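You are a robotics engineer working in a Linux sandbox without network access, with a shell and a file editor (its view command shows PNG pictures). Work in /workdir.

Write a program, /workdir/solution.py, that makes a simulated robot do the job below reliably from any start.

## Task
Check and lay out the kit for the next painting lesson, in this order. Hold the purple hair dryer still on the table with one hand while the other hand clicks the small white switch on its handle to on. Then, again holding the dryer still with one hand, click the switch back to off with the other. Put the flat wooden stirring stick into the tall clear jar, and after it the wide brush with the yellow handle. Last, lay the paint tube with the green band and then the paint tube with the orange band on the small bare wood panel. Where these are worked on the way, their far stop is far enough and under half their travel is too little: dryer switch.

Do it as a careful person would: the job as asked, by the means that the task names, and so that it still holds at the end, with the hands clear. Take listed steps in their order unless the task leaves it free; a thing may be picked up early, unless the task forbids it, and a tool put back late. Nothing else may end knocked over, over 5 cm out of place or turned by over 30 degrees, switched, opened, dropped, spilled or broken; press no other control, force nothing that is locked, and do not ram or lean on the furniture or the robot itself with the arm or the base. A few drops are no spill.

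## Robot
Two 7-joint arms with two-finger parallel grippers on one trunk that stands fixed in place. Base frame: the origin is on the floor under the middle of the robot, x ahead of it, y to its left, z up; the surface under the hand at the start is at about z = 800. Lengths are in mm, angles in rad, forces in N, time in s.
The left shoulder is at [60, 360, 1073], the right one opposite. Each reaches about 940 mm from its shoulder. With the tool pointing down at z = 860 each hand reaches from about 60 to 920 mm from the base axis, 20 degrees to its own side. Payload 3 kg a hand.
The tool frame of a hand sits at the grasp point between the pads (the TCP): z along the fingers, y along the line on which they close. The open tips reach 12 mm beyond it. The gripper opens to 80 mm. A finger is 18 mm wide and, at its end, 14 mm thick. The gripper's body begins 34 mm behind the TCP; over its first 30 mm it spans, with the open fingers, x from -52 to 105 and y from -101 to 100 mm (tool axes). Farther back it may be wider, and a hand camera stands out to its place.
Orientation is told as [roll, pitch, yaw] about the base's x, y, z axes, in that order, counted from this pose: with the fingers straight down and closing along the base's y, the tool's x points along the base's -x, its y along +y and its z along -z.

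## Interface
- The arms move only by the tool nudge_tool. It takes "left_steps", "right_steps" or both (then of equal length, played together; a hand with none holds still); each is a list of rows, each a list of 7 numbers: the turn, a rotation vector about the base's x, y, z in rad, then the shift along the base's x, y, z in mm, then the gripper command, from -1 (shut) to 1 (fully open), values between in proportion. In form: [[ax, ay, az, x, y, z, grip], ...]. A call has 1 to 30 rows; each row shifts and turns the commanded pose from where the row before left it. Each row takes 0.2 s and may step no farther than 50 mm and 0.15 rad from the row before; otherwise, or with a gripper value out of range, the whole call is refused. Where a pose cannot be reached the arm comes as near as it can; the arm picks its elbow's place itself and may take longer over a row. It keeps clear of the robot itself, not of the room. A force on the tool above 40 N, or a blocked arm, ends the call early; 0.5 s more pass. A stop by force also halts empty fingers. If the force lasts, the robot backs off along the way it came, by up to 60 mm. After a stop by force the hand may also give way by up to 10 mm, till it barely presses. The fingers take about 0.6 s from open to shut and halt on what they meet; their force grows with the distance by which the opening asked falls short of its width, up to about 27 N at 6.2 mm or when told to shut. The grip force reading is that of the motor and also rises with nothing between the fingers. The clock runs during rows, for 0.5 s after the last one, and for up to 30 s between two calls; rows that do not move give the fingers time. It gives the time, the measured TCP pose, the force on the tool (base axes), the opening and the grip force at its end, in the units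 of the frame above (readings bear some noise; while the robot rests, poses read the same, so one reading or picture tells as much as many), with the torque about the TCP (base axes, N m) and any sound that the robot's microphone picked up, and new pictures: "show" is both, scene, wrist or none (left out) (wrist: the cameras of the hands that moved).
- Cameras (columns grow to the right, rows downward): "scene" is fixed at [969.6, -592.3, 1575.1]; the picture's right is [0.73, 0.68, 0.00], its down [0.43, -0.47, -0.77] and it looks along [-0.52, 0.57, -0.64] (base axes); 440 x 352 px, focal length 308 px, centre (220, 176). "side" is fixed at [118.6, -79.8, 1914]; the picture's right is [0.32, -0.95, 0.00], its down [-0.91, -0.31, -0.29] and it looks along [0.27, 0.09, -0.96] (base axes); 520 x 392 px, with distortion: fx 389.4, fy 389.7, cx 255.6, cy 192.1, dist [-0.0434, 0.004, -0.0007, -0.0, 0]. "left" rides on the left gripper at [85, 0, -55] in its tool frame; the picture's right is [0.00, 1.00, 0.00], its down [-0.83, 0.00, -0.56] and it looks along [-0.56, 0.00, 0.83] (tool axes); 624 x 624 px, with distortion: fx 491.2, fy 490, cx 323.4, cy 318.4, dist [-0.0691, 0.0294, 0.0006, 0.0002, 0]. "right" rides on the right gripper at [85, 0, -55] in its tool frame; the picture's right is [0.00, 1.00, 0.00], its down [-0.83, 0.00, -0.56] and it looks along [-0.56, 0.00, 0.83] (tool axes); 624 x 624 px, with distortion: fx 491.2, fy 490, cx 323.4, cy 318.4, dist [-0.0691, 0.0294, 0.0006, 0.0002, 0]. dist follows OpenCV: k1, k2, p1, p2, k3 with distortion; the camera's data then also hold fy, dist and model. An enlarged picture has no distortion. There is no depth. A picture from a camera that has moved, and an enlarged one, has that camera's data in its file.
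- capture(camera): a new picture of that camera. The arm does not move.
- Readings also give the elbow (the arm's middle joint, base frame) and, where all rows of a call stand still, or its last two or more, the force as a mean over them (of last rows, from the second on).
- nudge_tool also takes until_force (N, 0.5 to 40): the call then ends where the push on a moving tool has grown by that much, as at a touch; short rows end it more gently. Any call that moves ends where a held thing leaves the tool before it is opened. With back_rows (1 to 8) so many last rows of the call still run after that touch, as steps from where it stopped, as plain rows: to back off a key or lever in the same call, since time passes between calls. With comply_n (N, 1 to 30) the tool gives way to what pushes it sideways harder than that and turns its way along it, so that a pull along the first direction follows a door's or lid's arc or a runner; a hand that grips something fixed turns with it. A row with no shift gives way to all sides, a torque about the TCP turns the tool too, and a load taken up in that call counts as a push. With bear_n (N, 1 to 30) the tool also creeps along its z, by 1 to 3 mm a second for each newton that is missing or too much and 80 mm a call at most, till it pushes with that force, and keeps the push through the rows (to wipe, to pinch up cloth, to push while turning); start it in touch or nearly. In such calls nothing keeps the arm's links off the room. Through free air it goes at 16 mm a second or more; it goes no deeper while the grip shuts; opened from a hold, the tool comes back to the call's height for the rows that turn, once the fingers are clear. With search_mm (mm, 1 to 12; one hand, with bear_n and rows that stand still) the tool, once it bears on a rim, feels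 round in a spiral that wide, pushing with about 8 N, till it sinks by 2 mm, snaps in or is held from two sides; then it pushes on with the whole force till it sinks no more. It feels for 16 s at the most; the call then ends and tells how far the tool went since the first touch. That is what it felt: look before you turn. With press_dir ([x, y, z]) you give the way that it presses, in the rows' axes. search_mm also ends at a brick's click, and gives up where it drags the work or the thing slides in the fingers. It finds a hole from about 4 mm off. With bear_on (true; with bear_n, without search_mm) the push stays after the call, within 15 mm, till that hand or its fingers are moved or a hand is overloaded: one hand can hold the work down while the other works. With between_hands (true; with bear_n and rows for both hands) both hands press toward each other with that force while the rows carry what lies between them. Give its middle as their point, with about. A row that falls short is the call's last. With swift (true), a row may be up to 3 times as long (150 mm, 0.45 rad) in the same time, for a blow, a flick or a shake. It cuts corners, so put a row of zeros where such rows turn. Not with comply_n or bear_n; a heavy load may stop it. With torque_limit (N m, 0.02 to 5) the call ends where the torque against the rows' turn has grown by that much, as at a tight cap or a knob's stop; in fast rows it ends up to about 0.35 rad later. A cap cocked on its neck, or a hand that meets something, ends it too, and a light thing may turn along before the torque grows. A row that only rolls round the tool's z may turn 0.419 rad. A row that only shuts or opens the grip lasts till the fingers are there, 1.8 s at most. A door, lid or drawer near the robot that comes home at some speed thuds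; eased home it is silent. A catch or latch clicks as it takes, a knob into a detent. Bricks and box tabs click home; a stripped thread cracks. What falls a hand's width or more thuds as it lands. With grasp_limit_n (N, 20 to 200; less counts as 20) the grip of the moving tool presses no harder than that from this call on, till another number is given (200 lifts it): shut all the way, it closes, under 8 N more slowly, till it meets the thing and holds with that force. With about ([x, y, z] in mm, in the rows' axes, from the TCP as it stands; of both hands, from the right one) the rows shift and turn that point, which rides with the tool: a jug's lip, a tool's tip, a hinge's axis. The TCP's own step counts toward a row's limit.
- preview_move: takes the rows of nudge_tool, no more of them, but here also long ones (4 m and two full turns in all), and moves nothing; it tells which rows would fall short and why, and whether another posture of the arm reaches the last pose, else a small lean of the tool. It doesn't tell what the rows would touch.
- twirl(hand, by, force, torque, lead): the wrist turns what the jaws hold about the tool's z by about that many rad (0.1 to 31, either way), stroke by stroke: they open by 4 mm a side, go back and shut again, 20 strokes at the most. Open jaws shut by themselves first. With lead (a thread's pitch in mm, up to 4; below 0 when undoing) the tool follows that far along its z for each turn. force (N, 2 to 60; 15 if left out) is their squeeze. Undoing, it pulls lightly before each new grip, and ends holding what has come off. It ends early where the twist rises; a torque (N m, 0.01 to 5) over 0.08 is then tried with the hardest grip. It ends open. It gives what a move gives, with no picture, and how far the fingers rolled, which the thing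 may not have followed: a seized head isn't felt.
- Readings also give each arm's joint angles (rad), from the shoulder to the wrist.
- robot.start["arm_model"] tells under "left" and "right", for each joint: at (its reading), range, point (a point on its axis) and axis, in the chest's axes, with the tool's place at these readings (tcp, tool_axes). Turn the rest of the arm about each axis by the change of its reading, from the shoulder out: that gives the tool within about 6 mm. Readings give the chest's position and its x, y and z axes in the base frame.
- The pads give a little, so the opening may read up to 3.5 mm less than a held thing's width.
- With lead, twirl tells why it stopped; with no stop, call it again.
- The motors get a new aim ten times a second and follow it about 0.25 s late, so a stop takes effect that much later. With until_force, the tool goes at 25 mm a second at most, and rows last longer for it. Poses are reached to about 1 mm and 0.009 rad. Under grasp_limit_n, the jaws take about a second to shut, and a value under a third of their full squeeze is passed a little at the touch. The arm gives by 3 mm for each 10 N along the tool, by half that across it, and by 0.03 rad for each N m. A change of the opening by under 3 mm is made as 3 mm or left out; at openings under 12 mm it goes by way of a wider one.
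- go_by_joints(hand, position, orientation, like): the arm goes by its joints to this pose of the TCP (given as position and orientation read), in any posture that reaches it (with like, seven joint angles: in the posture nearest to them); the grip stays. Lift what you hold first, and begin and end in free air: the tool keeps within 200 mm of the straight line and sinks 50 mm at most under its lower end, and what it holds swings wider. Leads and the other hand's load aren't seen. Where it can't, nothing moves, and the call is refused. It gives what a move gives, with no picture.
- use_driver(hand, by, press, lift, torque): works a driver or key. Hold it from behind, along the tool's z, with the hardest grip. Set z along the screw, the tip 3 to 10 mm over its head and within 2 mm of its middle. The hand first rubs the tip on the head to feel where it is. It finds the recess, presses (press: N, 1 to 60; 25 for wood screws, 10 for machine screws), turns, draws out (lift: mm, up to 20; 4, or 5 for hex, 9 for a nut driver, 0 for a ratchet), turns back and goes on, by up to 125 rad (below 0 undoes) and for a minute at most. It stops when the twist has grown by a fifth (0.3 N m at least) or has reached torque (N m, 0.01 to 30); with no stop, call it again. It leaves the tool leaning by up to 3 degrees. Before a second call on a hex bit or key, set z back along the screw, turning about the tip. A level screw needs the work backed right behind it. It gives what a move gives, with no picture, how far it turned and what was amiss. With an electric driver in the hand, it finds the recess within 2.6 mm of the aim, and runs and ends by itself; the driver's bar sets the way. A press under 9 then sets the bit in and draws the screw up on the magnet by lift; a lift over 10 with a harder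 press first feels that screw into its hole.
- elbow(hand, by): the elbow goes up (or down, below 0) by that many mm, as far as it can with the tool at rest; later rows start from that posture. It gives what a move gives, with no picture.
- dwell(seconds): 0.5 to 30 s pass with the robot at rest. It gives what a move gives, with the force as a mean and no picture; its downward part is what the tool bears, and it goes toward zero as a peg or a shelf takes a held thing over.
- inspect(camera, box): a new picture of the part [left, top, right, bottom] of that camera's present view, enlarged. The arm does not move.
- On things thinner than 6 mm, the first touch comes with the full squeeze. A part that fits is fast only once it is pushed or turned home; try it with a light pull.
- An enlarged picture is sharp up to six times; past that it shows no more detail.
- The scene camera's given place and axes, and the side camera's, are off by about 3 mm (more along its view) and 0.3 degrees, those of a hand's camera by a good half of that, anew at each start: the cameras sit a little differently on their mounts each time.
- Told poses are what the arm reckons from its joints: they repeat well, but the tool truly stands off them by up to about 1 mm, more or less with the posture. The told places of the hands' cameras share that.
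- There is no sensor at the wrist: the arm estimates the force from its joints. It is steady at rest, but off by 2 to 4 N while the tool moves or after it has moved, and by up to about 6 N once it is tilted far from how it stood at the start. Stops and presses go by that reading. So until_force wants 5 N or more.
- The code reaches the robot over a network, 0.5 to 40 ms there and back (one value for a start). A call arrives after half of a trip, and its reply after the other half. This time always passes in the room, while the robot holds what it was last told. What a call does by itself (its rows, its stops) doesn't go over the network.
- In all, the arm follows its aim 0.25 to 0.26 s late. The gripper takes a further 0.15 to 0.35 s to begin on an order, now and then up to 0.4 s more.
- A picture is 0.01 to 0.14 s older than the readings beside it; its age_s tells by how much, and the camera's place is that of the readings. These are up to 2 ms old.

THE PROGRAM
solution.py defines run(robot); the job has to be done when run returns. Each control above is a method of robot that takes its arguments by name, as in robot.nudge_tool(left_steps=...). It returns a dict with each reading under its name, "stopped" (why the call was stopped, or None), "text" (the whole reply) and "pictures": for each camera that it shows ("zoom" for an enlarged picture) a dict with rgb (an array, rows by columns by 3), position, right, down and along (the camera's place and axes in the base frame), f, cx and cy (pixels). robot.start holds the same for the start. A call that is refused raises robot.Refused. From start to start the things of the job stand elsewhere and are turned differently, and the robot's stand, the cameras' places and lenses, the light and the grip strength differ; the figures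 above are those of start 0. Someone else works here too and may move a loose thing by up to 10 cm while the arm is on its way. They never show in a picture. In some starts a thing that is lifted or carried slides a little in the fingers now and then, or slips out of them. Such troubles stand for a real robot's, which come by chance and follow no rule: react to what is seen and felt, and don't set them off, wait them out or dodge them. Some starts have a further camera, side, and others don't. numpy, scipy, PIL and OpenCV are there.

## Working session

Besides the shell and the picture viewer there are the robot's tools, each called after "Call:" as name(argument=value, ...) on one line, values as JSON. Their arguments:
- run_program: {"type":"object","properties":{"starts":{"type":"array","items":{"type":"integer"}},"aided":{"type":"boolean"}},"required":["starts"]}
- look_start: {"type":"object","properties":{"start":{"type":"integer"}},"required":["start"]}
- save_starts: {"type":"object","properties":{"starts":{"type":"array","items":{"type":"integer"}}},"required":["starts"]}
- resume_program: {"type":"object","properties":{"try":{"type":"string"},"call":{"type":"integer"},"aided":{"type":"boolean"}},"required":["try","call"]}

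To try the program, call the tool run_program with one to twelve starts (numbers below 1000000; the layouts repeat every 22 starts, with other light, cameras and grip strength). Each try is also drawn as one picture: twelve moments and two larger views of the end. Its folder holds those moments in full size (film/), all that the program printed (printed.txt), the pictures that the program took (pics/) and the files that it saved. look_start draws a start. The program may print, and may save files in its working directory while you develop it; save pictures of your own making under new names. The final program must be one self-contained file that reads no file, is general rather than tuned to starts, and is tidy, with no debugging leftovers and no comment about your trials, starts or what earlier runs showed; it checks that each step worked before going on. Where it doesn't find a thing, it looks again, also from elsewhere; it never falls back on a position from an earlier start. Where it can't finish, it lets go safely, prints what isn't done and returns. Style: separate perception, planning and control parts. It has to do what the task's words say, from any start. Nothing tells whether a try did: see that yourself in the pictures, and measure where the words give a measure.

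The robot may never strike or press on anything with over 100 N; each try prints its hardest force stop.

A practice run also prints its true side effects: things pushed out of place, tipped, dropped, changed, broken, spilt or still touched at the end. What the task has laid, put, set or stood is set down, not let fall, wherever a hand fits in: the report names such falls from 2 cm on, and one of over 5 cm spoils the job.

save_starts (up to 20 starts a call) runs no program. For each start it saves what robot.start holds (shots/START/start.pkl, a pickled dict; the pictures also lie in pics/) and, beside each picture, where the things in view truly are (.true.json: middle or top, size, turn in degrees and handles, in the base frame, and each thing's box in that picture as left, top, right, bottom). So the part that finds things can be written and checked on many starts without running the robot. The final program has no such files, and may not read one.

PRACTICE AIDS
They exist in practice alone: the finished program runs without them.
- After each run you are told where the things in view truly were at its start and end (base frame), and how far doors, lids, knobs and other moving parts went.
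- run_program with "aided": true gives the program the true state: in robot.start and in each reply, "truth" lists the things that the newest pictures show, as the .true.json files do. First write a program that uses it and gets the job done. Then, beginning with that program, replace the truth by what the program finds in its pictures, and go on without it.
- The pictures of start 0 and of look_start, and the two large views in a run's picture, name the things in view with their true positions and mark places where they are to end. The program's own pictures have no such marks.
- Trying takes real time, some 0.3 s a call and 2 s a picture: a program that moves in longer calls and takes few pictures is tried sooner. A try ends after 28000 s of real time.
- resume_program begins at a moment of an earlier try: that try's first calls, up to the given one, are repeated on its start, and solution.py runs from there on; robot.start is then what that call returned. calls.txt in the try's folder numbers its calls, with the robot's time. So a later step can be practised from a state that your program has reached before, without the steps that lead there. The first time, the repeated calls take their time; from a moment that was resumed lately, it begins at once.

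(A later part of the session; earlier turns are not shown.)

```bash
cd /workdir && cat src/c_plan.py src/e_ctrl.py
```

```text
# ======================================================================================
# Planning: the arms' model
# ======================================================================================

# The hand in its tool frame: boxes (middle, half sizes), and balls for the other arm to keep off.
HAND_BOXES = np.array([[0, 0, -52, 20, 102, 18], [0, 0, -89, 26, 102, 19], [-40, 0, -63, 12, 18, 19],
                       [91, 0, -65, 17, 14, 16], [52, 0, -83, 26, 6, 14]], float)
HAND_BALLS = np.vstack([chain([0, -84, -52, 24], [0, 84, -52, 24], 9), chain([0, -78, -84, 30], [0, 78, -84, 30], 7),
                        [[-38, 0, -63, 27], [91, 0, -65, 22], [55, 0, -83, 16]]])
WRIST_BALLS = np.array([[0, 0, -125, 47], [0, 0, -165, 48], [0, 0, -205, 48], [0, 0, -245, 48],
                        [-45, -45, -128, 28], [-45, 45, -128, 28]], float)
JOINT_MARGIN = 0.22
TRUNK_BALLS = np.vstack([chain([-105, 0, 760, 45], [-105, 0, 1700, 45], 16)]
                        + [chain([60, y, 800, 100], [60, y, 990, 75], 3) for y in (-360, 360)])
# The arms stay within this span of y, clear of what stands or hangs beside the work place.
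WORK_SPAN = (-540.0, 680.0)


def finger_boxes(opening):
    half = opening / 2
    return np.array([box for side in (-1, 1) for box in (
        [0, side * (half + 7.5), 2, 9, 7.5, 9.5], [0, side * (half + 15), -14, 10, 10, 7],
        [0, side * (half + 20), -27, 11, 8, 7])], float)


def tip_drop(axes, opening):
    """How far the lowest point of the fingers lies under the TCP."""
    corner = 3.0
    up = axes[2]
    return (9 - corner) * abs(up[0]) + (TIP - corner) * abs(up[2]) + corner + (opening / 2 + 14) * abs(up[1])


def box_gaps(boxes, at, axes, balls):
    """For each of many tool poses, the least distance from the boxes to any ball."""
    if not len(balls):
        return np.full(len(at), np.inf)
    local = ((balls[None, :, :3] - at[:, None]) @ axes).astype(np.float32)
    least = np.full(len(at), np.inf)
    for box in boxes.astype(np.float32):
        outside = np.maximum(np.abs(local - box[:3]) - box[3:], 0)
        gaps = np.sqrt(np.einsum("nmk,nmk->nm", outside, outside)) - balls[:, 3]
        least = np.minimum(least, gaps.min(1))
    return least


def box_extent(boxes, at, axes, index):
    """For each of many tool poses, the least and the greatest coordinate that the boxes reach."""
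    row = axes[:, index]
    middle, half = at[:, index, None] + row @ boxes[:, :3].T, np.abs(row) @ boxes[:, 3:].T
    return (middle - half).min(1), (middle + half).max(1)


def ball_gaps(centres, radii, balls):
    """For each of many sets of balls, the least distance to any of the given balls."""
    if not len(balls) or not len(radii):
        return np.full(len(centres), np.inf)
    squares = (centres ** 2).sum(2)[..., None] + (balls[:, :3] ** 2).sum(1) - 2 * centres @ balls[:, :3].T
    return (np.sqrt(np.maximum(squares, 0)) - balls[:, 3] - radii[:, None]).min((1, 2))


class Arm:
    """Kinematics and bulk of one arm. Joint angles come as rows, many postures at once."""

    def __init__(self, model, chest):
        self.zero = np.array(model["at"])
        self.low, self.high = np.array(model["range"]).T
        self.points = chest.apply(model["point"])
        self.axes = np.array([chest.axes @ unit(axis) for axis in model["axis"]])
        self.tool = chest @ Pose(np.array(model["tcp"]), Rotation.from_matrix(np.array(model["tool_axes"]).T).as_matrix())
        self.inward = -np.sign(self.points[0, 1])
        self.skews = [np.cross(np.eye(3), axis) for axis in self.axes]

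    def forward(self, joints):
        """The TCP, the tool's axes, and each joint's point and axis."""
        joints = np.atleast_2d(joints)
        rotation, shift = np.tile(np.eye(3), (len(joints), 1, 1)), np.zeros((len(joints), 3))
        points, axes = [], []
        for point, axis, skew, angle in zip(self.points, self.axes, self.skews, (joints - self.zero).T):
            points.append(rotation @ point + shift)
            axes.append(rotation @ axis)
            angle = angle[:, None, None]
            rotation = rotation @ (np.eye(3) + np.sin(angle) * skew + (1 - np.cos(angle)) * (skew @ skew))
            shift = points[-1] - rotation @ point
        return rotation @ self.tool.at + shift, rotation @ self.tool.axes, np.stack(points, 1), np.stack(axes, 1)

    def pose(self, joints):
        at, axes, _, _ = self.forward(joints)
        return Pose(at[0], axes[0])

    def solve(self, joints, at, axes, rounds, spread=0.0):
        """Moves the postures onto the tool poses by least joint steps; spread eases them off the limits."""
        for done in range(rounds + 1):
            now_at, now_axes, points, lines = self.forward(joints)
            error = np.hstack([(at - now_at) / 400,
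                               Rotation.from_matrix(axes @ now_axes.transpose(0, 2, 1)).as_rotvec()])
            size = np.linalg.norm(error, axis=1, keepdims=True)
            if done == rounds:
                return joints, size[:, 0] < 0.003
            error *= np.minimum(1, 0.5 / (size + 1e-9))
            jacobian = np.concatenate([np.cross(lines, now_at[:, None] - points) / 400, lines], 2)
            ease = np.maximum(0, self.low + 0.55 - joints) - np.maximum(0, joints - self.high + 0.55)
            ease *= spread * (done < rounds - 4)
            error -= np.einsum("njk,nj->nk", jacobian, ease)
            gram = jacobian.transpose(0, 2, 1) @ jacobian + (2e-4 + 0.02 * np.minimum(size, 0.5))[..., None] * np.eye(6)
            joints = joints + ease + (jacobian @ np.linalg.solve(gram, error[..., None]))[..., 0]
            joints = np.clip(joints, self.low + 0.02, self.high - 0.02)

    def reach(self, at, axes, swivel):
        """Elbow-up postures for the tool poses, with the elbow swung aside by about swivel."""
        offset = at - 200 * axes[:, :, 2] - self.points[0]
        joints = np.tile([0.0, 0.2, 0.0, 2.0, 0.0, 1.0, 0.0], (len(at), 1))
        joints[:, 0] = np.arctan2(offset[:, 1], np.maximum(offset[:, 0], 60)) * np.sign(self.axes[0, 2]) - swivel
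        joints[:, 2] = swivel
        _, now_axes, _, lines = self.forward(joints)
        twist = np.arctan2(np.einsum("nk,nk->n", np.cross(now_axes[:, :, 1], axes[:, :, 1]), lines[:, 6]),
                           np.einsum("nk,nk->n", now_axes[:, :, 1], axes[:, :, 1]))
        middle = (self.low[6] + self.high[6]) / 2
        joints[:, 6] = np.clip((twist - middle + np.pi) % (2 * np.pi) - np.pi + middle, self.low[6], self.high[6])
        return self.solve(joints, at, axes, 22, spread=0.6)

    def strain(self, joints):
        """How awkward each posture is: near a limit, stretched out, or twisted."""
        margin = np.minimum(joints - self.low, self.high - joints)
        cost = 12 * (np.maximum(0, 0.5 - margin) ** 2).sum(1) + 8 * np.maximum(0, 1.0 - joints[:, 3]) ** 2
        cost += 0.25 * joints[:, 2] ** 2 + 0.1 * joints[:, 4] ** 2 + 0.5 * np.maximum(0, np.abs(joints[:, 0]) - 1.3) ** 2
        return np.where((margin.min(1) < JOINT_MARGIN) | (joints[:, 3] < 0.65), np.inf, cost)

    def links(self, joints):
        """The tool poses, and balls round the links from the shoulder to the wrist."""
        at, axes, points, lines = self.forward(joints)
        shoulder, bend, elbow, wrist = points[:, 0], points[:, 2], points[:, 3], points[:, 4]
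        back = lines[:, 4] * np.sign(np.einsum("nk,nk->n", lines[:, 4], elbow - wrist))[:, None]
        aside = self.inward * lines[:, 5]
        balls = [(shoulder + side * lines[:, 1], 62) for side in (-70, 70)]
        balls += [(shoulder + (bend - shoulder) * part, 62) for part in (0.4, 0.6, 0.8)]
        balls += [(elbow + side * lines[:, 3], 58) for side in (-55, 55)]
        balls += [(wrist + along * back + side * aside, radius) for along, side, radius in (
            (320, 0, 62), (270, 0, 60), (220, 5, 58), (170, 55, 42), (120, 82, 36), (70, 92, 36),
            (0, 80, 54), (0, 35, 54), (0, -5, 54))]
        balls += [((wrist + at - 207 * axes[:, :, 2]) / 2, 50)]
        balls += [(at + axes @ ball[:3], ball[3]) for ball in WRIST_BALLS]
        return at, axes, np.stack([centre for centre, _ in balls], 1), np.array([radius for _, radius in balls], float)

    def bulk(self, joints, opening=80.0):
        """Balls round the whole arm in one posture, as an obstacle for the other arm."""
        at, axes, centres, radii = self.links(joints)
        fingers = np.column_stack([finger_boxes(opening)[:, :3], np.full(6, 13.0)])
        return np.vstack([np.column_stack([centres[0], radii]),
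                          Pose(at[0], axes[0]).carry(np.vstack([HAND_BALLS, fingers]))])

    def room(self, joints, scene):
        """How much farther than needed each posture keeps from all that it must not touch."""
        at, axes, centres, radii = self.links(joints)
        fingers = finger_boxes(scene.opening)
        hand = np.vstack([HAND_BOXES, fingers])
        body = np.vstack([TRUNK_BALLS, [[*self.points[0], 125]]])
        heights = np.where(centres[..., 0] + radii > 150, centres[..., 2] - radii - TABLE, np.inf)
        sides = np.minimum(centres[:, 2:, 1] - radii[2:] - WORK_SPAN[0], WORK_SPAN[1] - centres[:, 2:, 1] - radii[2:])
        right_end, left_end = box_extent(hand, at, axes, 1)
        gaps = [heights.min(1) - 22, sides.min(1), right_end - WORK_SPAN[0], WORK_SPAN[1] - left_end,
                ball_gaps(centres, radii, np.vstack([scene.things, scene.tall])) - 22,
                ball_gaps(centres, radii, scene.partner) - 25,
                ball_gaps(centres[:, 13:], radii[13:], body) - 20,
                ball_gaps(centres[:, 2:13], radii[2:13], TRUNK_BALLS[:16]) - 20,
                box_gaps(hand, at, axes, body) - 25,
                box_gaps(hand, at, axes, scene.partner) - 14,
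                box_gaps(hand, at, axes, scene.tall) - 12,
                3 * (box_extent(HAND_BOXES, at, axes, 2)[0] - TABLE - 5),
                3 * (box_gaps(HAND_BOXES, at, axes, np.vstack([scene.things, scene.target])) - 3),
                5 * (box_gaps(fingers, at, axes, scene.things) - 1.5)]
        forearm = centres[:, 7:16]
        for ball in HAND_BALLS[[0, 8, 9, 15, 17]]:
            apart = np.linalg.norm(forearm - (at + axes @ ball[:3])[:, None], axis=2) - radii[7:16] - ball[3]
            gaps.append(2 * (apart.min(1) - 8))
        if len(scene.load):
            load = at[:, None] + scene.load[:, :3] @ axes.transpose(0, 2, 1)
            gaps.append(ball_gaps(load, scene.load[:, 3], np.vstack([scene.things, scene.tall, scene.partner, body])) - 15)
            gaps.append(load[..., 2].min(1) - TABLE - 30)
        return np.min(gaps, 0) + scene.leeway


@dataclass(frozen=True)
class Scene:
    """What one arm has to keep clear of, as balls, and what its hand is like meanwhile."""
    things: np.ndarray
    tall: np.ndarray
    partner: np.ndarray
    target: np.ndarray = None
    load: np.ndarray = None
    opening: float = 80.0
    leeway: float = 0.0

    def __post_init__(self):
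        for name in ("target", "load"):
            if getattr(self, name) is None:
                object.__setattr__(self, name, NO_BALLS)


# ======================================================================================
# Control
# ======================================================================================

class Driver:
    """Gives the robot its orders and keeps its latest readings."""

    def __init__(self, robot, arms, world):
        self.robot, self.arms, self.world, self.state = robot, arms, world, robot.start
        self.openings = {hand: 80.0 for hand in HANDS}

    def call(self, control, **arguments):
        try:
            reply = getattr(self.robot, control)(**arguments)
        except self.robot.Refused as refusal:
            raise Refusal(f"{control} was refused: {refusal}") from refusal
        if "left_position" in reply:
            self.state = reply
        return reply

    def pose(self, hand):
        axes = Rotation.from_euler("xyz", self.state[f"{hand}_orientation"]).as_matrix() @ TOOL_DOWN
        return Pose(np.array(self.state[f"{hand}_position"]), axes)

    def joints(self, hand):
        return np.array(self.state[f"{hand}_joint angles"])

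    def width(self, hand):
        return self.state[f"{hand}_gripper_width"]

    def force(self, hand):
        return np.array(self.state[f"{hand}_ft_force"])

    def bulk(self, hand, loaded=True):
        """Balls round an arm as it stands, and round what it carries."""
        load = self.pose(hand).carry(self.world.load(hand)) if loaded else NO_BALLS
        return np.vstack([self.arms[hand].bulk(self.joints(hand), self.width(hand)), load])

    def steps(self, hand, rows):
        grip = float(np.clip(self.openings[hand] / 40 - 1, -1, 1))
        return [[*map(float, row), grip] for row in rows]

    def rows_to(self, hand, goal, stride, count=1):
        """At least count even rows of turn and shift that lead the tool straight to a pose."""
        now = self.pose(hand)
        move = np.r_[Rotation.from_matrix(goal.axes @ now.axes.T).as_rotvec(), goal.at - now.at]
        count = int(np.ceil(max(count, np.linalg.norm(move[3:]) / stride, np.linalg.norm(move[:3]) / 0.12)))
        return [move / count] * count

    def play(self, hand, rows, **options):
        """Plays rows with the grip as it is. Tells why they were cut short, if they were."""
        steps = self.steps(hand, rows)
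        for first in range(0, len(steps), 30):
            stopped = self.call("nudge_tool", **{f"{hand}_steps": steps[first:first + 30]}, **options)["stopped"]
            if stopped:
                return stopped
        return None

    def check(self, hand, stopped=None):
        """Raises Trouble if the hand has lost its load, or if its move was cut short."""
        if hand in self.world.held:
            name, grip = self.world.held[hand]
            if self.width(hand) < 0.5 * width_at(name, grip.at[0]) or (stopped and self.is_empty(hand)):
                del self.world.held[hand]
                self.world.lately[name] = (self.pose(hand) @ grip.inverse()).at
                raise Trouble(f"the {name} slipped out of the {hand} hand")
        if stopped:
            raise Trouble(stopped)

    def is_empty(self, hand):
        """Gives the shut fingers time to close on nothing, and tells whether they did."""
        self.call("dwell", seconds=1.0)
        return self.width(hand) < 3

    def slide(self, hand, goal, stride=30.0, **options):
        """Moves the tool in a straight line through free air."""
        self.check(hand, self.play(hand, self.rows_to(hand, goal, stride), **options))

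    def shift(self, hand, by, stride=30.0, **options):
        self.slide(hand, self.pose(hand).shifted(by), stride, **options)

    def feel(self, hand, goal, stride, force):
        """Moves the tool toward a pose until it touches something, and tells how far from the pose it ended."""
        self.play(hand, self.rows_to(hand, goal, stride), until_force=force)
        self.check(hand)
        return float(np.linalg.norm(goal.at - self.pose(hand).at))

    def jaws(self, hand, opening, **options):
        if opening != self.openings[hand]:
            self.openings[hand] = opening
            self.play(hand, [np.zeros(6)], **options)
        return self.width(hand)

    def slide_both(self, goals, **options):
        count = max(len(self.rows_to(hand, goal, 40.0)) for hand, goal in goals.items())
        steps = {f"{hand}_steps": self.steps(hand, self.rows_to(hand, goal, 40.0, count)) for hand, goal in goals.items()}
        return self.call("nudge_tool", **steps, **options)

    def swing(self, hand, joints):
        """Moves the arm by its joints into a posture; if that is refused, leads the tool along the same way."""
        arm = self.arms[hand]
        pose = arm.pose(joints)
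        orientation = Rotation.from_matrix(pose.axes @ TOOL_DOWN).as_euler("xyz")
        try:
            self.check(hand, self.call("go_by_joints", hand=hand, position=pose.at.tolist(),
                                       orientation=orientation.tolist(), like=joints.tolist())["stopped"])
        except Refusal:
            start = self.joints(hand)
            for between in np.linspace(start, joints, int(np.abs(joints - start).max() / 0.25) + 2)[1:]:
                self.slide(hand, arm.pose(between))


class Mover:
    """Takes the arms about along planned routes, and works the fingers."""

    def __init__(self, driver, planner):
        self.driver, self.planner, self.world = driver, planner, driver.world

    def surroundings(self, hand, partner=NO_BALLS):
        """The obstacles for an arm as things stand now."""
        return self.planner.scene(hand, np.vstack([self.driver.bulk(other(hand)), partner]), load=self.world.load(hand),
                                  opening=self.driver.width(hand))

    def travel(self, hand, goal):
        """Takes the arm to a posture, and tells whether there was a way."""
        start = self.driver.joints(hand)
        if np.abs(goal - start).max() < 0.03:
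            return True
        route = self.planner.route(hand, start, goal, self.surroundings(hand))
        if route is None:
            return False
        for before, after in zip([start, *route], route):
            for joints in self.planner.legs(hand, before, after):
                self.driver.swing(hand, joints)
        return True

    def is_at(self, hand, pose, shift=45.0, angle=0.3):
        now = self.driver.pose(hand)
        return np.linalg.norm(now.at - pose.at) < shift and now.angle_to(pose) < angle

    def park(self, hand):
        goal = self.planner.rests[hand]
        return np.abs(self.driver.joints(hand) - goal).max() < 0.15 or self.travel(hand, goal)

    def rest(self, hand):
        """Takes an arm out of the way; if it has no way, the other arm makes room, unless it holds something down."""
        if self.park(hand):
            return
        if self.driver.openings[other(hand)] > 0 or other(hand) in self.world.held:
            self.park(other(hand))
        if not self.park(hand):
            if self.driver.pose(hand).at[2] < TABLE + 400:
                self.driver.shift(hand, 60 * UP)
            raise Trouble(f"the {hand} arm has no way back")

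    def go_to(self, stations, opening=None, alone=True):
        """Takes a hand to the outer end of the first station that it can get to; alone, once the other arm rests."""
        for station in one_each_hand_first(stations)[:10]:
            if alone:
                self.rest(other(station.hand))
            if opening:
                self.driver.jaws(station.hand, opening(station))
            if self.travel(station.hand, station.joints[-1]):
                return station
        raise OutOfReach("no arm can get there")

    def nearby(self, stations):
        """The best of the stations whose outer end is close to where its hand is now, if there is one."""
        def gap(station):
            return np.abs(station.joints[-1] - self.driver.joints(station.hand)).max()

        close = [station for station in stations if self.is_at(station.hand, station.poses[-1]) and gap(station) < 0.9]
        return min(close, key=lambda station: station.cost + gap(station), default=None)

    def grasp(self, pick, name, place):
        """Lowers the open hand over the thing, shuts it, and lifts the thing a little."""
        driver, hand, goal = self.driver, pick.hand, place @ pick.grip
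        driver.slide(hand, goal.shifted(25 * UP))
        if name in TUBES:
            short = driver.feel(hand, goal, 3.0, 8)
        else:
            short = driver.feel(hand, goal.shifted(5 * UP), 4.0, 8)
            for _ in range(2):
                if short < 3 and driver.pose(hand).at[2] > goal.at[2] + 2.2:
                    driver.feel(hand, goal.shifted(-3 * UP), 1.0, 5)
        if short > 4:
            raise Trouble(f"the fingers met something over the {name}")
        width = driver.jaws(hand, 0.0, grasp_limit_n=20 if name in TUBES else 200)
        expected = width_at(name, pick.grip.at[0])
        if abs(width - expected) > 3 + 0.12 * expected:
            driver.jaws(hand, opening_for(name, pick.grip.at[0]))
            raise Trouble(f"the fingers did not shut on the {name} as they should")
        self.world.held[hand] = name, Pose(np.r_[pick.grip.at[:2], driver.pose(hand).at[2] - place.at[2]], pick.grip.axes)
        del self.world.places[name]
        self.world.crossed.pop(name, None)
        if pick.draw is not None:
            driver.shift(hand, pick.draw, 5.0)
        driver.shift(hand, (goal.at[2] + 45 - driver.pose(hand).at[2]) * UP, 10.0)

    def release(self, hand):
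        name, grip = self.world.held.pop(hand)
        self.driver.jaws(hand, letting_go(name, grip))
        place = self.driver.pose(hand) @ grip.inverse()
        self.world.lately[name] = place.at
        return place

    def lay(self, hand, poses):
        """Lowers the held thing through the poses, from the last to the first, until it lies; lets go and rises."""
        driver, name = self.driver, self.world.held[hand][0]
        for pose in poses[:0:-1]:
            driver.slide(hand, pose)
        deep = poses[0].shifted(-3 * UP)
        if driver.feel(hand, deep, 1.5, 5) > 7 and driver.feel(hand, deep, 1.0, 5) > 22:
            driver.slide(hand, poses[-1])
            raise Trouble(f"something is in the way under the {name}")
        if name not in TUBES:
            driver.shift(hand, 1.5 * UP)
        place = self.release(hand)
        self.world.places[name] = Pose.flat(np.r_[place.at[:2], TABLE], place.yaw)
        driver.shift(hand, 100 * UP)

    def stand_in_jar(self, hand, poses):
        """Lowers the held thing into the jar, lets go and backs away."""
        driver, name = self.driver, self.world.held[hand][0]
        deep, _, high = poses
        driver.slide(hand, high)
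        above = deep.shifted(unit(high.at - deep.at) * 12)
        if driver.feel(hand, above, 5.0, 7) > 5 and driver.feel(hand, above, 2.0, 6) > 12:
            driver.slide(hand, high, 15.0)
            raise Trouble(f"the {name} met something on its way into the jar")
        driver.feel(hand, deep.shifted(-UP * (2.0 if name == BRUSH else 0.0)), 1.5, 5)
        self.release(hand)
        driver.shift(hand, 50 * UP - 40 * driver.pose(hand).axes[:, 2], 15.0)
        driver.shift(hand, 60 * UP)

    def flick(self, hand, pinch, way):
        """Pinches the switch's knob, slides it to its stop and lets go. Tells how wide the fingers stood on it."""
        driver = self.driver
        driver.slide(hand, pinch.shifted(12 * UP), 10.0)
        driver.feel(hand, pinch, 2.0, 7)
        width = driver.jaws(hand, 0.0, grasp_limit_n=20)
        if abs(width - KNOB_WIDTH) < 2:
            driver.feel(hand, driver.pose(hand).shifted(way), 1.2, 14)
        driver.jaws(hand, KNOB_OPENING)
        driver.shift(hand, 75 * UP)
        return width

    def withdraw(self, hand):
        """Opens an empty hand a little and takes the hand straight up, clear of whatever it was at."""
        driver = self.driver
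        if hand not in self.world.held and driver.openings[hand] == 0:
            driver.jaws(hand, float(np.clip(driver.width(hand) + 14, 24, 80)))
        pose = driver.pose(hand)
        lowest = pose.carry(np.vstack([[0, 0, 0, TIP], self.world.load(hand)]))[:, 2].min()
        over_jar = JAR in self.world.lately and np.linalg.norm((pose.at - self.world.lately[JAR])[:2]) < 110
        rise = TABLE + (JAR_HEIGHT + 60 if over_jar else HOVER) - lowest
        if rise > 10:
            driver.shift(hand, rise * UP, 15.0)
```

```bash
cd /workdir && cat src/d_task.py
```

```text
# ======================================================================================
# Planning: where the hands go
# ======================================================================================

SWIVELS = (0.0, -0.7, 0.7)
GOAL = {STICK: JAR, BRUSH: JAR, GREEN: PANEL, ORANGE: PANEL}
DRYER_OPENING, KNOB_OPENING = 72.0, 26.0
HOVER = 130.0


@dataclass
class Station:
    """A piece of work: the tool's poses from the working one outward, and the arm's posture at each."""
    hand: str
    poses: list
    joints: np.ndarray
    cost: float
    option: int
    grip: Pose = None
    draw: np.ndarray = None


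def stack(poses):
    return np.array([pose.at for pose in poses]), np.array([pose.axes for pose in poses])


def raised(pose, *heights):
    return [pose] + [pose.shifted(UP * height) for height in heights]


def cheapest(stations):
    return sorted(stations, key=lambda station: station.cost)


def one_each(stations):
    """Of sorted stations, the best for each option."""
    best = {}
    for station in stations:
        best.setdefault(station.option, station)
    return list(best.values())


def one_each_hand_first(stations):
    """The stations, with each hand's best few ahead of all the others."""
    ranks = {hand: itertools.count() for hand in HANDS}
    return [station for _, station in sorted(((next(ranks[station.hand]) // 3, station) for station in stations),
                                             key=lambda pair: pair[0])]


def camera_pose(target, distance, yaw, lean):
    """The tool pose from which the hand's camera looks at the target, leaning toward yaw."""
    axes = turn(UP, yaw) @ tool_axes(lean - CAMERA_PITCH, -1)
    along = np.sin(lean) * heading(yaw) - np.cos(lean) * UP
    return Pose(np.asarray(target) - distance * along - axes @ MOUNT.at, axes)


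def width_at(name, along):
    """How wide a thing is where it is gripped."""
    if name == BRUSH:
        return 27.0 if along > 50 else 7.5
    return 15.0 if name == STICK else float(np.interp(along, [-8, 20, 32, 50], [35, 32, 30, 23]))


def opening_for(name, along):
    return width_at(name, along) + 20


def letting_go(name, grip):
    return max(24.0, width_at(name, grip.at[0]) + 11)


def grips(name, reseat=False):
    """Ways to take a thing from the table: tool poses in the thing's frame, each with a cost.

    The stick and the brush are taken at one end to go into the jar, or anywhere just to be turned round.
    A tube is best taken with the camera over its cap, from where the camera also sees past it.
    """
    def grip(along, pitch, side, roll=0.0, lift=0.0):
        axes = tool_axes(pitch, side, roll)
        return Pose(np.array([along, 0, tip_drop(axes, opening_for(name, along)) + lift]), axes)

    if name in TUBES:
        return [(grip(along, pitch, side, roll, lift - 22 * abs(roll)),
                 cost + 2 * pitch ** 2 + 40 * roll ** 2 + (0.35 if side < 0 else max(0.0, -0.6 - 3 * pitch)))
                for along, lift, cost in ((20, 7, 0.0), (32, 7, 0.5), (8, 7, 0.5), (-6, 6, 1.5), (52, 10, 1.5))
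                for pitch in (0, -0.25, 0.25, -0.5, 0.5, -0.7, 0.7) for side in (1, -1)
                for roll in (0, -0.1, 0.1, -0.2, 0.2)]
    if reseat:
        places = (0, -30, 30, -55, 55, -68, 68) if name == STICK else (22, 0, -25, -50, 68, -75, -90, 86)
        return [(grip(along, pitch, side), abs(along - places[0]) / 60 + pitch ** 2) for along in places
                for pitch in (0, -0.35, 0.35, -0.6, 0.6, -0.8, 0.8) for side in (1, -1)]
    if name == STICK:
        return [(grip(end * (75 - inset), -end * pitch, -end), 0.0) for end in (-1, 1) for inset in (10, 22)
                for pitch in (0.8, 0.7, 0.58, 0.42)]
    return [(grip(along, -np.sign(along) * pitch, -np.sign(along) * side), cost)
            for along, cost in ((-70, 0.0), (-80, 0.35), (-58, 0.4), (69, 1.5))
            for pitch, side in ((0.7, 1), (0.5, 1), (0.3, 1), (0.1, 1), (0.25, -1))]


class Planner:
    """Chooses postures and paths, given where the things are."""

    def __init__(self, arms, world):
        self.arms, self.world = arms, world
        self.leeway = 0.0   # how much of the usual margins may be given up, where there is no way otherwise
        self.rests = {hand: arm.reach((arm.points[0] + [240, -10 * arm.inward, 380])[None], TOOL_DOWN[None], 0.0)[0][0]
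                      for hand, arm in arms.items()}

    def scene(self, hand, partner=None, target=None, without=(), **state):
        """The obstacles for one arm. The other arm is taken to rest, unless its bulk is given as partner."""
        if partner is None:
            partner = self.arms[other(hand)].bulk(self.rests[other(hand)])
        if self.leeway and target:
            without = [name for name in (STICK, BRUSH) if name != target]
        balls = {name: self.world.balls(name) for name in self.world.places if name not in without}
        touched, tall = balls.pop(target, NO_BALLS), balls.pop(JAR, NO_BALLS)
        if JAR not in self.world.places and JAR in self.world.lately:
            tall = np.column_stack([self.world.lately[JAR] + ring(70, JAR_HEIGHT - 50, 8), np.full(8, 75.0)])
        return Scene(np.vstack([NO_BALLS, *balls.values()]), tall, partner, touched, leeway=self.leeway, **state)

    def stations(self, hand, paths, scene, costs=0.0):
        """Of the paths (lists of tool poses), those that the arm can follow, the best first."""
        if not paths:
            return []
        arm, count = self.arms[hand], len(paths)
        index = np.tile(np.arange(count), len(SWIVELS))
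        cost = np.broadcast_to(np.asarray(costs, float), count)[index]
        trail = []
        for stage in range(len(paths[0])):
            at, axes = stack([path[stage] for path in paths])
            if trail:
                joints, found = arm.solve(trail[-1], at[index], axes[index], 5)
            else:
                joints, found = arm.reach(at[index], axes[index], np.repeat(SWIVELS, count))
            cost = cost + np.where(found, arm.strain(joints), np.inf) / len(paths[0])
            keep = np.isfinite(cost)
            room = arm.room(joints[keep], scene) if keep.any() else np.zeros(0)
            cost[keep] += np.where(room > 0, 0.002 * np.maximum(0, 20 - room) ** 2, np.inf)
            keep = np.isfinite(cost)
            if not keep.any():
                return []
            index, cost, trail = index[keep], cost[keep], [each[keep] for each in trail + [joints]]
        trail = np.stack(trail, 1)
        return [Station(hand, paths[index[k]], trail[k], float(cost[k]), int(index[k])) for k in np.argsort(cost)]

    # ---- getting about ----

    def route(self, hand, start, goal, scene, spare=20.0):
        """Postures that lead from start to goal with room to spare, straight in the joints between them."""
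        arm = self.arms[hand]
        ends = np.array([start, goal])
        slack = np.minimum(arm.room(ends, scene), 12.0) - 2
        at, axes, _, _ = arm.forward(ends)
        floor = min(at[:, 2].min() - 15, TABLE + 130)

        def fine(postures):
            from_ends = np.abs(postures[:, None] - ends).max(2)
            needed = np.minimum((slack + 3 * spare * from_ends).min(1), spare)
            return (arm.forward(postures)[0][:, 2] > floor) & (arm.room(postures, scene) > needed)

        def free(a, b):
            return fine(np.linspace(a, b, int(np.abs(b - a).max() / 0.04) + 2)).all()

        def length(*postures):
            return np.linalg.norm(np.diff(postures, axis=0) * [1, 1, 1, 1, 0.6, 0.6, 0.3], axis=1).sum()

        if free(start, goal):
            return [goal]
        rng = np.random.default_rng(0)
        lifted = np.vstack([arm.solve(ends, at + UP * height, axes, 8)[0] for height in (80, 160, 260)])
        spread = np.linspace(0.1, 1.0, 300)[:, None]
        drawn = start + rng.random((300, 1)) * (goal - start) + spread * (rng.normal(size=(300, 7)) - np.eye(7)[1] / 2)
        vias = np.vstack([lifted, np.clip(drawn, arm.low + 0.25, arm.high - 0.25)])
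        vias = sorted(vias[np.isfinite(arm.strain(vias)) & fine(vias)], key=lambda via: length(start, via, goal))
        firsts, lasts = [], []
        for via in vias[:70]:
            reached, leads_on = free(start, via), free(via, goal)
            if reached and leads_on:
                return [via, goal]
            for pair in [(via, last) for last in lasts[:3] if reached] + [(first, via) for first in firsts[:3] if leads_on]:
                if free(*pair):
                    return [*pair, goal]
            firsts += [via] * int(reached)
            lasts += [via] * int(leads_on)
        return self.route(hand, start, goal, scene, spare - 15) if spare > 15 else None

    def legs(self, hand, start, goal):
        """Splits a straight move in the joints until the tool's path stays near the chord of each piece."""
        at = self.arms[hand].forward(np.linspace(start, goal, 15))[0]
        stray = np.linalg.norm(at - np.linspace(at[0], at[-1], 15), axis=1).max()
        if stray < 130 and at[:, 2].min() > min(at[0, 2], at[-1, 2]) - 25:
            return [goal]
        middle = (start + goal) / 2
        return self.legs(hand, start, middle) + self.legs(hand, middle, goal)

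    def views(self, hand, now, target, scene, distances, leans):
        """Stations from which the hand's camera sees the target, with the other arm out of the line of sight."""
        choices = list(itertools.product(distances, leans, np.linspace(-np.pi, np.pi, 16, endpoint=False)))
        poses = [camera_pose(target, far, yaw, lean) for far, lean, yaw in choices]
        lines = np.array([np.linspace((pose @ MOUNT).at, target, 10)[:-1] for pose in poses])
        hidden = np.clip(1 - ball_gaps(lines, np.zeros(9), scene.partner) / 50, 0, 2)
        costs = 3 * hidden + [3 * (lean - leans[0]) ** 2 + (far - distances[0]) / 200 for far, lean, _ in choices]
        return cheapest(replace(station, cost=station.cost + 0.25 * np.linalg.norm(station.joints[0] - now))
                        for station in self.stations(hand, [[pose] for pose in poses], scene, costs))

    def sweep(self, hand, *postures):
        """Balls round an arm in all of these postures."""
        return np.vstack([self.arms[hand].bulk(joints) for joints in postures])

    # ---- the dryer ----

    def holds(self, hand):
        """Stations that grip the dryer's barrel near the nozzle, or else the end of its handle."""
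        paths, costs = [], []
        sites = [([0, along, DRYER_AXIS], -np.pi / 2, abs(along - 104) / 25) for along in (104, 94, 116)]
        sites.append(([HANDLE_END - 18, 0, DRYER_AXIS], np.pi, 1.5))
        for (at, yaw, cost), pitch, side, roll in itertools.product(
                sites, (0.15, 0.3, 0.45, 0.6, 0.75), (1, -1), (0, -0.2, 0.2, -0.4, 0.4, -0.55, 0.55)):
            pose = self.world.places[DRYER] @ Pose.flat(at, yaw) @ Pose(np.zeros(3), tool_axes(pitch, side, roll))
            if pose.at[2] - tip_drop(pose.axes, DRYER_OPENING) > TABLE + 4:
                back = pose.shifted(-45 * pose.axes[:, 2])
                paths.append([pose, back, back.shifted(UP * 90)])
                costs.append(cost + pitch ** 2 + 3 * roll ** 2)
        return self.stations(hand, paths, self.scene(hand, target=DRYER, opening=DRYER_OPENING), costs)

    def clicks(self, hand, partner):
        """Stations that pinch the switch's knob by its sides; their grip is in a frame on the knob's top."""
        knob = self.world.places[DRYER] @ Pose.flat([KNOB_OFF, 0, KNOB_TOP], 0)
        pinches, costs = [], []
        for pitch, side, roll in itertools.product((0, -0.15, 0.15, -0.3, 0.3, -0.45), (1, -1), (0, 0.1, 0.2, -0.1, -0.2)):
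            axes = tool_axes(pitch, side, roll)
            height = tip_drop(tool_axes(pitch, side), 0) - 4.8 + 3 * abs(roll)
            pinches.append(Pose(np.r_[-(TIP - 3) * axes[:2, 2], height], axes))
            costs.append(8 * pitch ** 2 + 40 * roll ** 2)
        paths = [[(knob @ pinch).shifted(-(KNOB_TRAVEL + 3) * knob.axes[:, 0]), *raised(knob @ pinch, 45, 100)]
                 for pinch in pinches]
        scene = self.scene(hand, partner, DRYER, opening=KNOB_OPENING)
        return [replace(station, grip=pinches[station.option]) for station in self.stations(hand, paths, scene, costs)]

    def holds_to_click(self, holders=HANDS):
        """Stations that hold the dryer and leave the other hand room to work its switch, the best first."""
        plans = []
        for holder in holders:
            holds = self.holds(holder)
            if not holds:
                continue
            postures, extras = np.array([hold.joints[0] for hold in holds]), np.full(len(holds), np.inf)
            for click in self.clicks(other(holder), NO_BALLS):
                open_ones = np.nonzero(extras > click.cost)[0]
                if not len(open_ones) or click.cost > extras.min() + 3:
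                    break
                bulk = np.vstack([self.arms[click.hand].bulk(joints, KNOB_OPENING) for joints in click.joints])
                scene = Scene(NO_BALLS, NO_BALLS, bulk, opening=55.0, leeway=self.leeway)
                room = self.arms[holder].room(postures[open_ones], scene)
                costs = np.where(room > 0, click.cost + 0.004 * np.maximum(0, 25 - room) ** 2, np.inf)
                extras[open_ones] = np.minimum(extras[open_ones], costs)
            plans += [replace(hold, cost=hold.cost + extra) for hold, extra in zip(holds, extras) if np.isfinite(extra)]
        return cheapest(plans)

    # ---- picking up and putting down ----

    def cord_in_jaws(self, name, grip):
        """A cost for the cord lying where the fingers would shut, unless they pass over it."""
        half, pose = opening_for(name, grip.at[0]) / 2, self.world.places[name] @ grip
        swept = pose.apply([[x, side * y, TIP - 3] for x in np.linspace(-11, 11, 7) for side in (-1, 1)
                            for y in np.linspace(half - 9, half + 12, 8)])
        depth = self.world.cord_level(swept)[:, 2] + CORD_RADIUS - (swept[:, 2] - 3)
        risk = self.world.on_map(self.world.dark, swept) * np.clip(depth / 7, 0.05, 3)
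        snags = sum(thing == name and abs(along - grip.at[0]) < 8 for thing, along in self.world.snags)
        return min(40 * risk.mean(), 5.0) + 4 * snags

    def drawn_out(self, pick, name):
        """The pick, with the pull that draws the thing out from under the cord before it is lifted."""
        crossed = self.world.crossed[name]
        way = np.sign(pick.grip.at[0] - crossed)
        draw = way * (LENGTH[name] / 2 + way * crossed + 15) * self.world.places[name].axes[:, 0] + 20 * UP
        path = [pick.poses[0].shifted(part * draw) for part in (0, 0.5, 1)]
        scene = self.scene(pick.hand, without=(name,), opening=letting_go(name, pick.grip))
        load = self.world.balls(name)
        gap = ball_gaps((load[:, :3] + draw)[None], load[:, 3], np.vstack([scene.things, scene.tall]))[0]
        if not self.stations(pick.hand, [path + [path[-1].shifted(UP * HOVER)]], scene):
            return replace(pick, cost=pick.cost + 8)
        return replace(pick, draw=draw, cost=pick.cost + 4 * (gap < 0) + (way < 0))

    def picks(self, hand, name, reseat=False):
        """Stations that take the thing from the table, the best one for each grip."""
        place, options, crossed = self.world.places[name], grips(name, reseat), self.world.crossed.get(name)
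        scene, picks = self.scene(hand, target=name), []
        if crossed is not None:
            cord = chain([crossed, -40, 2 * AXIS_HEIGHT[name], 4], [crossed, 40, 2 * AXIS_HEIGHT[name], 4], 14)
            scene = replace(scene, things=np.vstack([scene.things, place.carry(cord)]))
        openings = [opening_for(name, grip.at[0]) for grip, _ in options]
        for opening in set(openings):
            costs = [cost + self.cord_in_jaws(name, grip) if needed == opening else np.inf
                     for (grip, cost), needed in zip(options, openings)]
            stations = self.stations(hand, [raised(place @ grip, 30, HOVER) for grip, _ in options],
                                     replace(scene, opening=opening), costs)
            picks += [replace(pick, grip=options[pick.option][0]) for pick in one_each(stations)]
        return cheapest(picks if crossed is None else (self.drawn_out(pick, name) for pick in cheapest(picks)[:12]))

    def into_jar(self, hand, name, grip):
        """Stations that stand the held thing in the jar, leaning away from the hand, as deep as the hand allows."""
        jar, foot = self.world.places[JAR].at, Pose.flat([LENGTH[name] / 2, 0, AXIS_HEIGHT[name]], 0)
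        if grip.at[0] > 0:
            foot = Pose.flat([0, 0, 0], np.pi) @ foot
        held = foot.inverse() @ grip
        boxes = np.vstack([HAND_BOXES, finger_boxes(letting_go(name, grip))])
        heights = np.arange(JAR_FLOOR, 60, 1.5)
        inside = self.world.inside_jar()
        paths, costs = [], []
        for lean, forward, aside in itertools.product((0.25, 0.12), (-20, -8, 4), (0, -14, 14) if len(inside) else (0,)):
            axes = turn([0, 1, 0], lean) @ np.array([[0, 0, -1.0], [0, -1, 0], [-1, 0, 0]])
            pose = Pose(np.array([forward, aside, 0.0]), axes) @ held
            gaps = box_gaps(boxes, pose.at + heights[:, None] * UP, np.tile(pose.axes, (len(heights), 1, 1)), JAR_RIM)
            clear = np.minimum.accumulate(gaps[::-1])[::-1] > 5
            if not clear.any():
                continue
            height = heights[clear.argmax()]
            fall = height - JAR_FLOOR
            shaft = np.array([forward, aside, height]) - np.linspace(0, JAR_HEIGHT - height, 12)[:, None] * axes[:, 0]
            wall = JAR_INSIDE - np.hypot(shaft[:, 0], shaft[:, 1])
            if fall > 36 or wall.min() < 14:
                continue
            mouth = pose.shifted([-forward, -aside, JAR_HEIGHT + 25])
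            for yaw in np.linspace(-np.pi, np.pi, 16, endpoint=False):
                frame = Pose.flat(jar, yaw)
                deep, high = frame @ pose.shifted(UP * height), frame @ mouth
                crowding = ball_gaps(frame.apply(shaft[:8])[None], np.full(8, 8.0), inside)[0]
                paths.append([deep, deep.shifted((high.at - deep.at) / 2), high])
                costs.append((fall / 12) ** 2 + 0.02 * max(0, 22 - wall.min()) ** 2 + 0.01 * max(0, 10 - crowding) ** 2)
        scene = self.scene(hand, without=(name, JAR), opening=letting_go(name, grip))
        stations = self.stations(hand, paths, scene, costs)
        if not stations:
            return []
        _, _, centres, radii = self.arms[hand].links(np.array([station.joints[0] for station in stations]))
        return [station for station, gap in zip(stations, ball_gaps(centres, radii, self.world.balls(JAR))) if gap > 15]

    def lays(self, hand, name, grip, places):
        """Stations that lay the held thing at one of the places, each given with a cost."""
        paths = [raised(place @ grip, 30, 100) for place, _ in places]
        scene = self.scene(hand, without=(name, PANEL), opening=letting_go(name, grip))
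        return self.stations(hand, paths, scene, [cost for _, cost in places])

    def slots(self, name):
        """Places for a tube that lie within the panel and leave room for the other tube."""
        panel, top = self.world.places[PANEL], PANEL_SIZE[2]
        fellow = ORANGE if name == GREEN else GREEN
        if not self.world.lies_on_panel(fellow):
            return ([(panel @ Pose.flat([0, y, top], yaw), 0.0) for y in (-30, 30) for yaw in (0, np.pi)]
                    + [(panel @ Pose.flat([x, 0, top], yaw), 1.5) for x in (-38, 38) for yaw in (-np.pi / 2, np.pi / 2)])
        taken, options = panel.inverse().carry(self.world.balls(fellow)), []
        for x, y, yaw in itertools.product(range(-48, 49, 8), range(-39, 40, 3), range(0, 360, 15)):
            slot = Pose.flat([x, y, top], np.radians(yaw))
            balls = slot.carry(TUBE_BALLS)
            edge = (np.array(PANEL_SIZE[:2]) / 2 - np.abs(balls[:, :2]) - balls[:, 3:]).min()
            if edge > -12:
                gap = ball_gaps(balls[None, :, :3], balls[:, 3], taken)[0]
                if gap > 3:
                    options.append((panel @ slot, 0.012 * max(0, 15 - edge) ** 2 + 0.004 * max(0, 22 - gap) ** 2))
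        return sorted(options, key=lambda option: option[1])[:100]

    def spots(self, name, near):
        """Places on the bare table with room for the thing, each with a cost that favours those near a point."""
        half = LENGTH[name] / 2 + 12
        patch = np.array([[x, y, 0] for x in np.arange(-half, half + 1, 5) for y in np.arange(-30, 31, 6)])
        scene, options = self.scene(HANDS[0], without=(name,)), []
        for x, y, yaw in itertools.product(np.arange(300, 700, 40), np.arange(-400, 441, 40), np.radians(np.arange(0, 360, 30))):
            spot = Pose.flat([x, y, TABLE], yaw)
            if self.world.on_map(self.world.bare, spot.apply(patch)).mean() > 0.96:
                balls = spot.carry(BALLS[name])
                gaps = [ball_gaps(balls[None, :, :3], balls[:, 3], rivals)[0] for rivals in (scene.things, scene.tall)]
                if gaps[0] > 25 and gaps[1] > 50:
                    options.append((spot, np.linalg.norm((spot.at - near)[:2]) / 250))
        return sorted(options, key=lambda option: option[1])[:300]

    def puts(self, hand, name, grip, slots=None):
        """Stations that put the held thing where the job wants it."""
        if GOAL[name] == JAR:
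            return self.into_jar(hand, name, grip)
        return self.lays(hand, name, grip, slots or self.slots(name))

    def transfers(self, name):
        """Stations that take the thing so that it can be put in its place afterwards, the best first."""
        plans, slots = [], name in TUBES and self.slots(name)
        for hand in HANDS:
            best = np.inf
            for pick in self.picks(hand, name)[:100]:
                if pick.cost > best - 0.3:
                    break
                puts = self.puts(hand, name, pick.grip, slots)
                if puts:
                    plans.append(replace(pick, cost=pick.cost + puts[0].cost))
                    best = min(best, plans[-1].cost)
        return cheapest(plans)

    def handy_spots(self, name):
        """Places on the table from which the thing could go straight to its goal, each with a cost."""
        spots, handy = self.spots(name, self.world.places[name].at), []
        for hand in HANDS:
            ways = []
            for grip, cost in sorted(grips(name), key=lambda option: option[1])[:4]:
                puts = self.puts(hand, name, grip)
                if puts:
                    ways.append((cost + puts[0].cost, grip))
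            for cost, grip in sorted(ways, key=lambda way: way[0])[:2]:
                paths = [raised(spot @ grip, HOVER) for spot, _ in spots]
                scene = self.scene(hand, without=(name,), opening=opening_for(name, grip.at[0]) + 20)
                handy += [(spots[station.option][0], cost + station.cost)
                          for station in one_each(self.stations(hand, paths, scene, [far for _, far in spots]))]
        return sorted(handy, key=lambda option: option[1])[:80]

    def reseats(self, name, spots):
        """Stations that take the thing so that it can be laid at one of the spots, the best first."""
        plans = []
        for hand in HANDS:
            for pick in self.picks(hand, name, reseat=True)[:5]:
                lays = self.lays(hand, name, pick.grip, spots)
                if lays:
                    plans.append(replace(pick, cost=pick.cost + lays[0].cost))
        return cheapest(plans)
```

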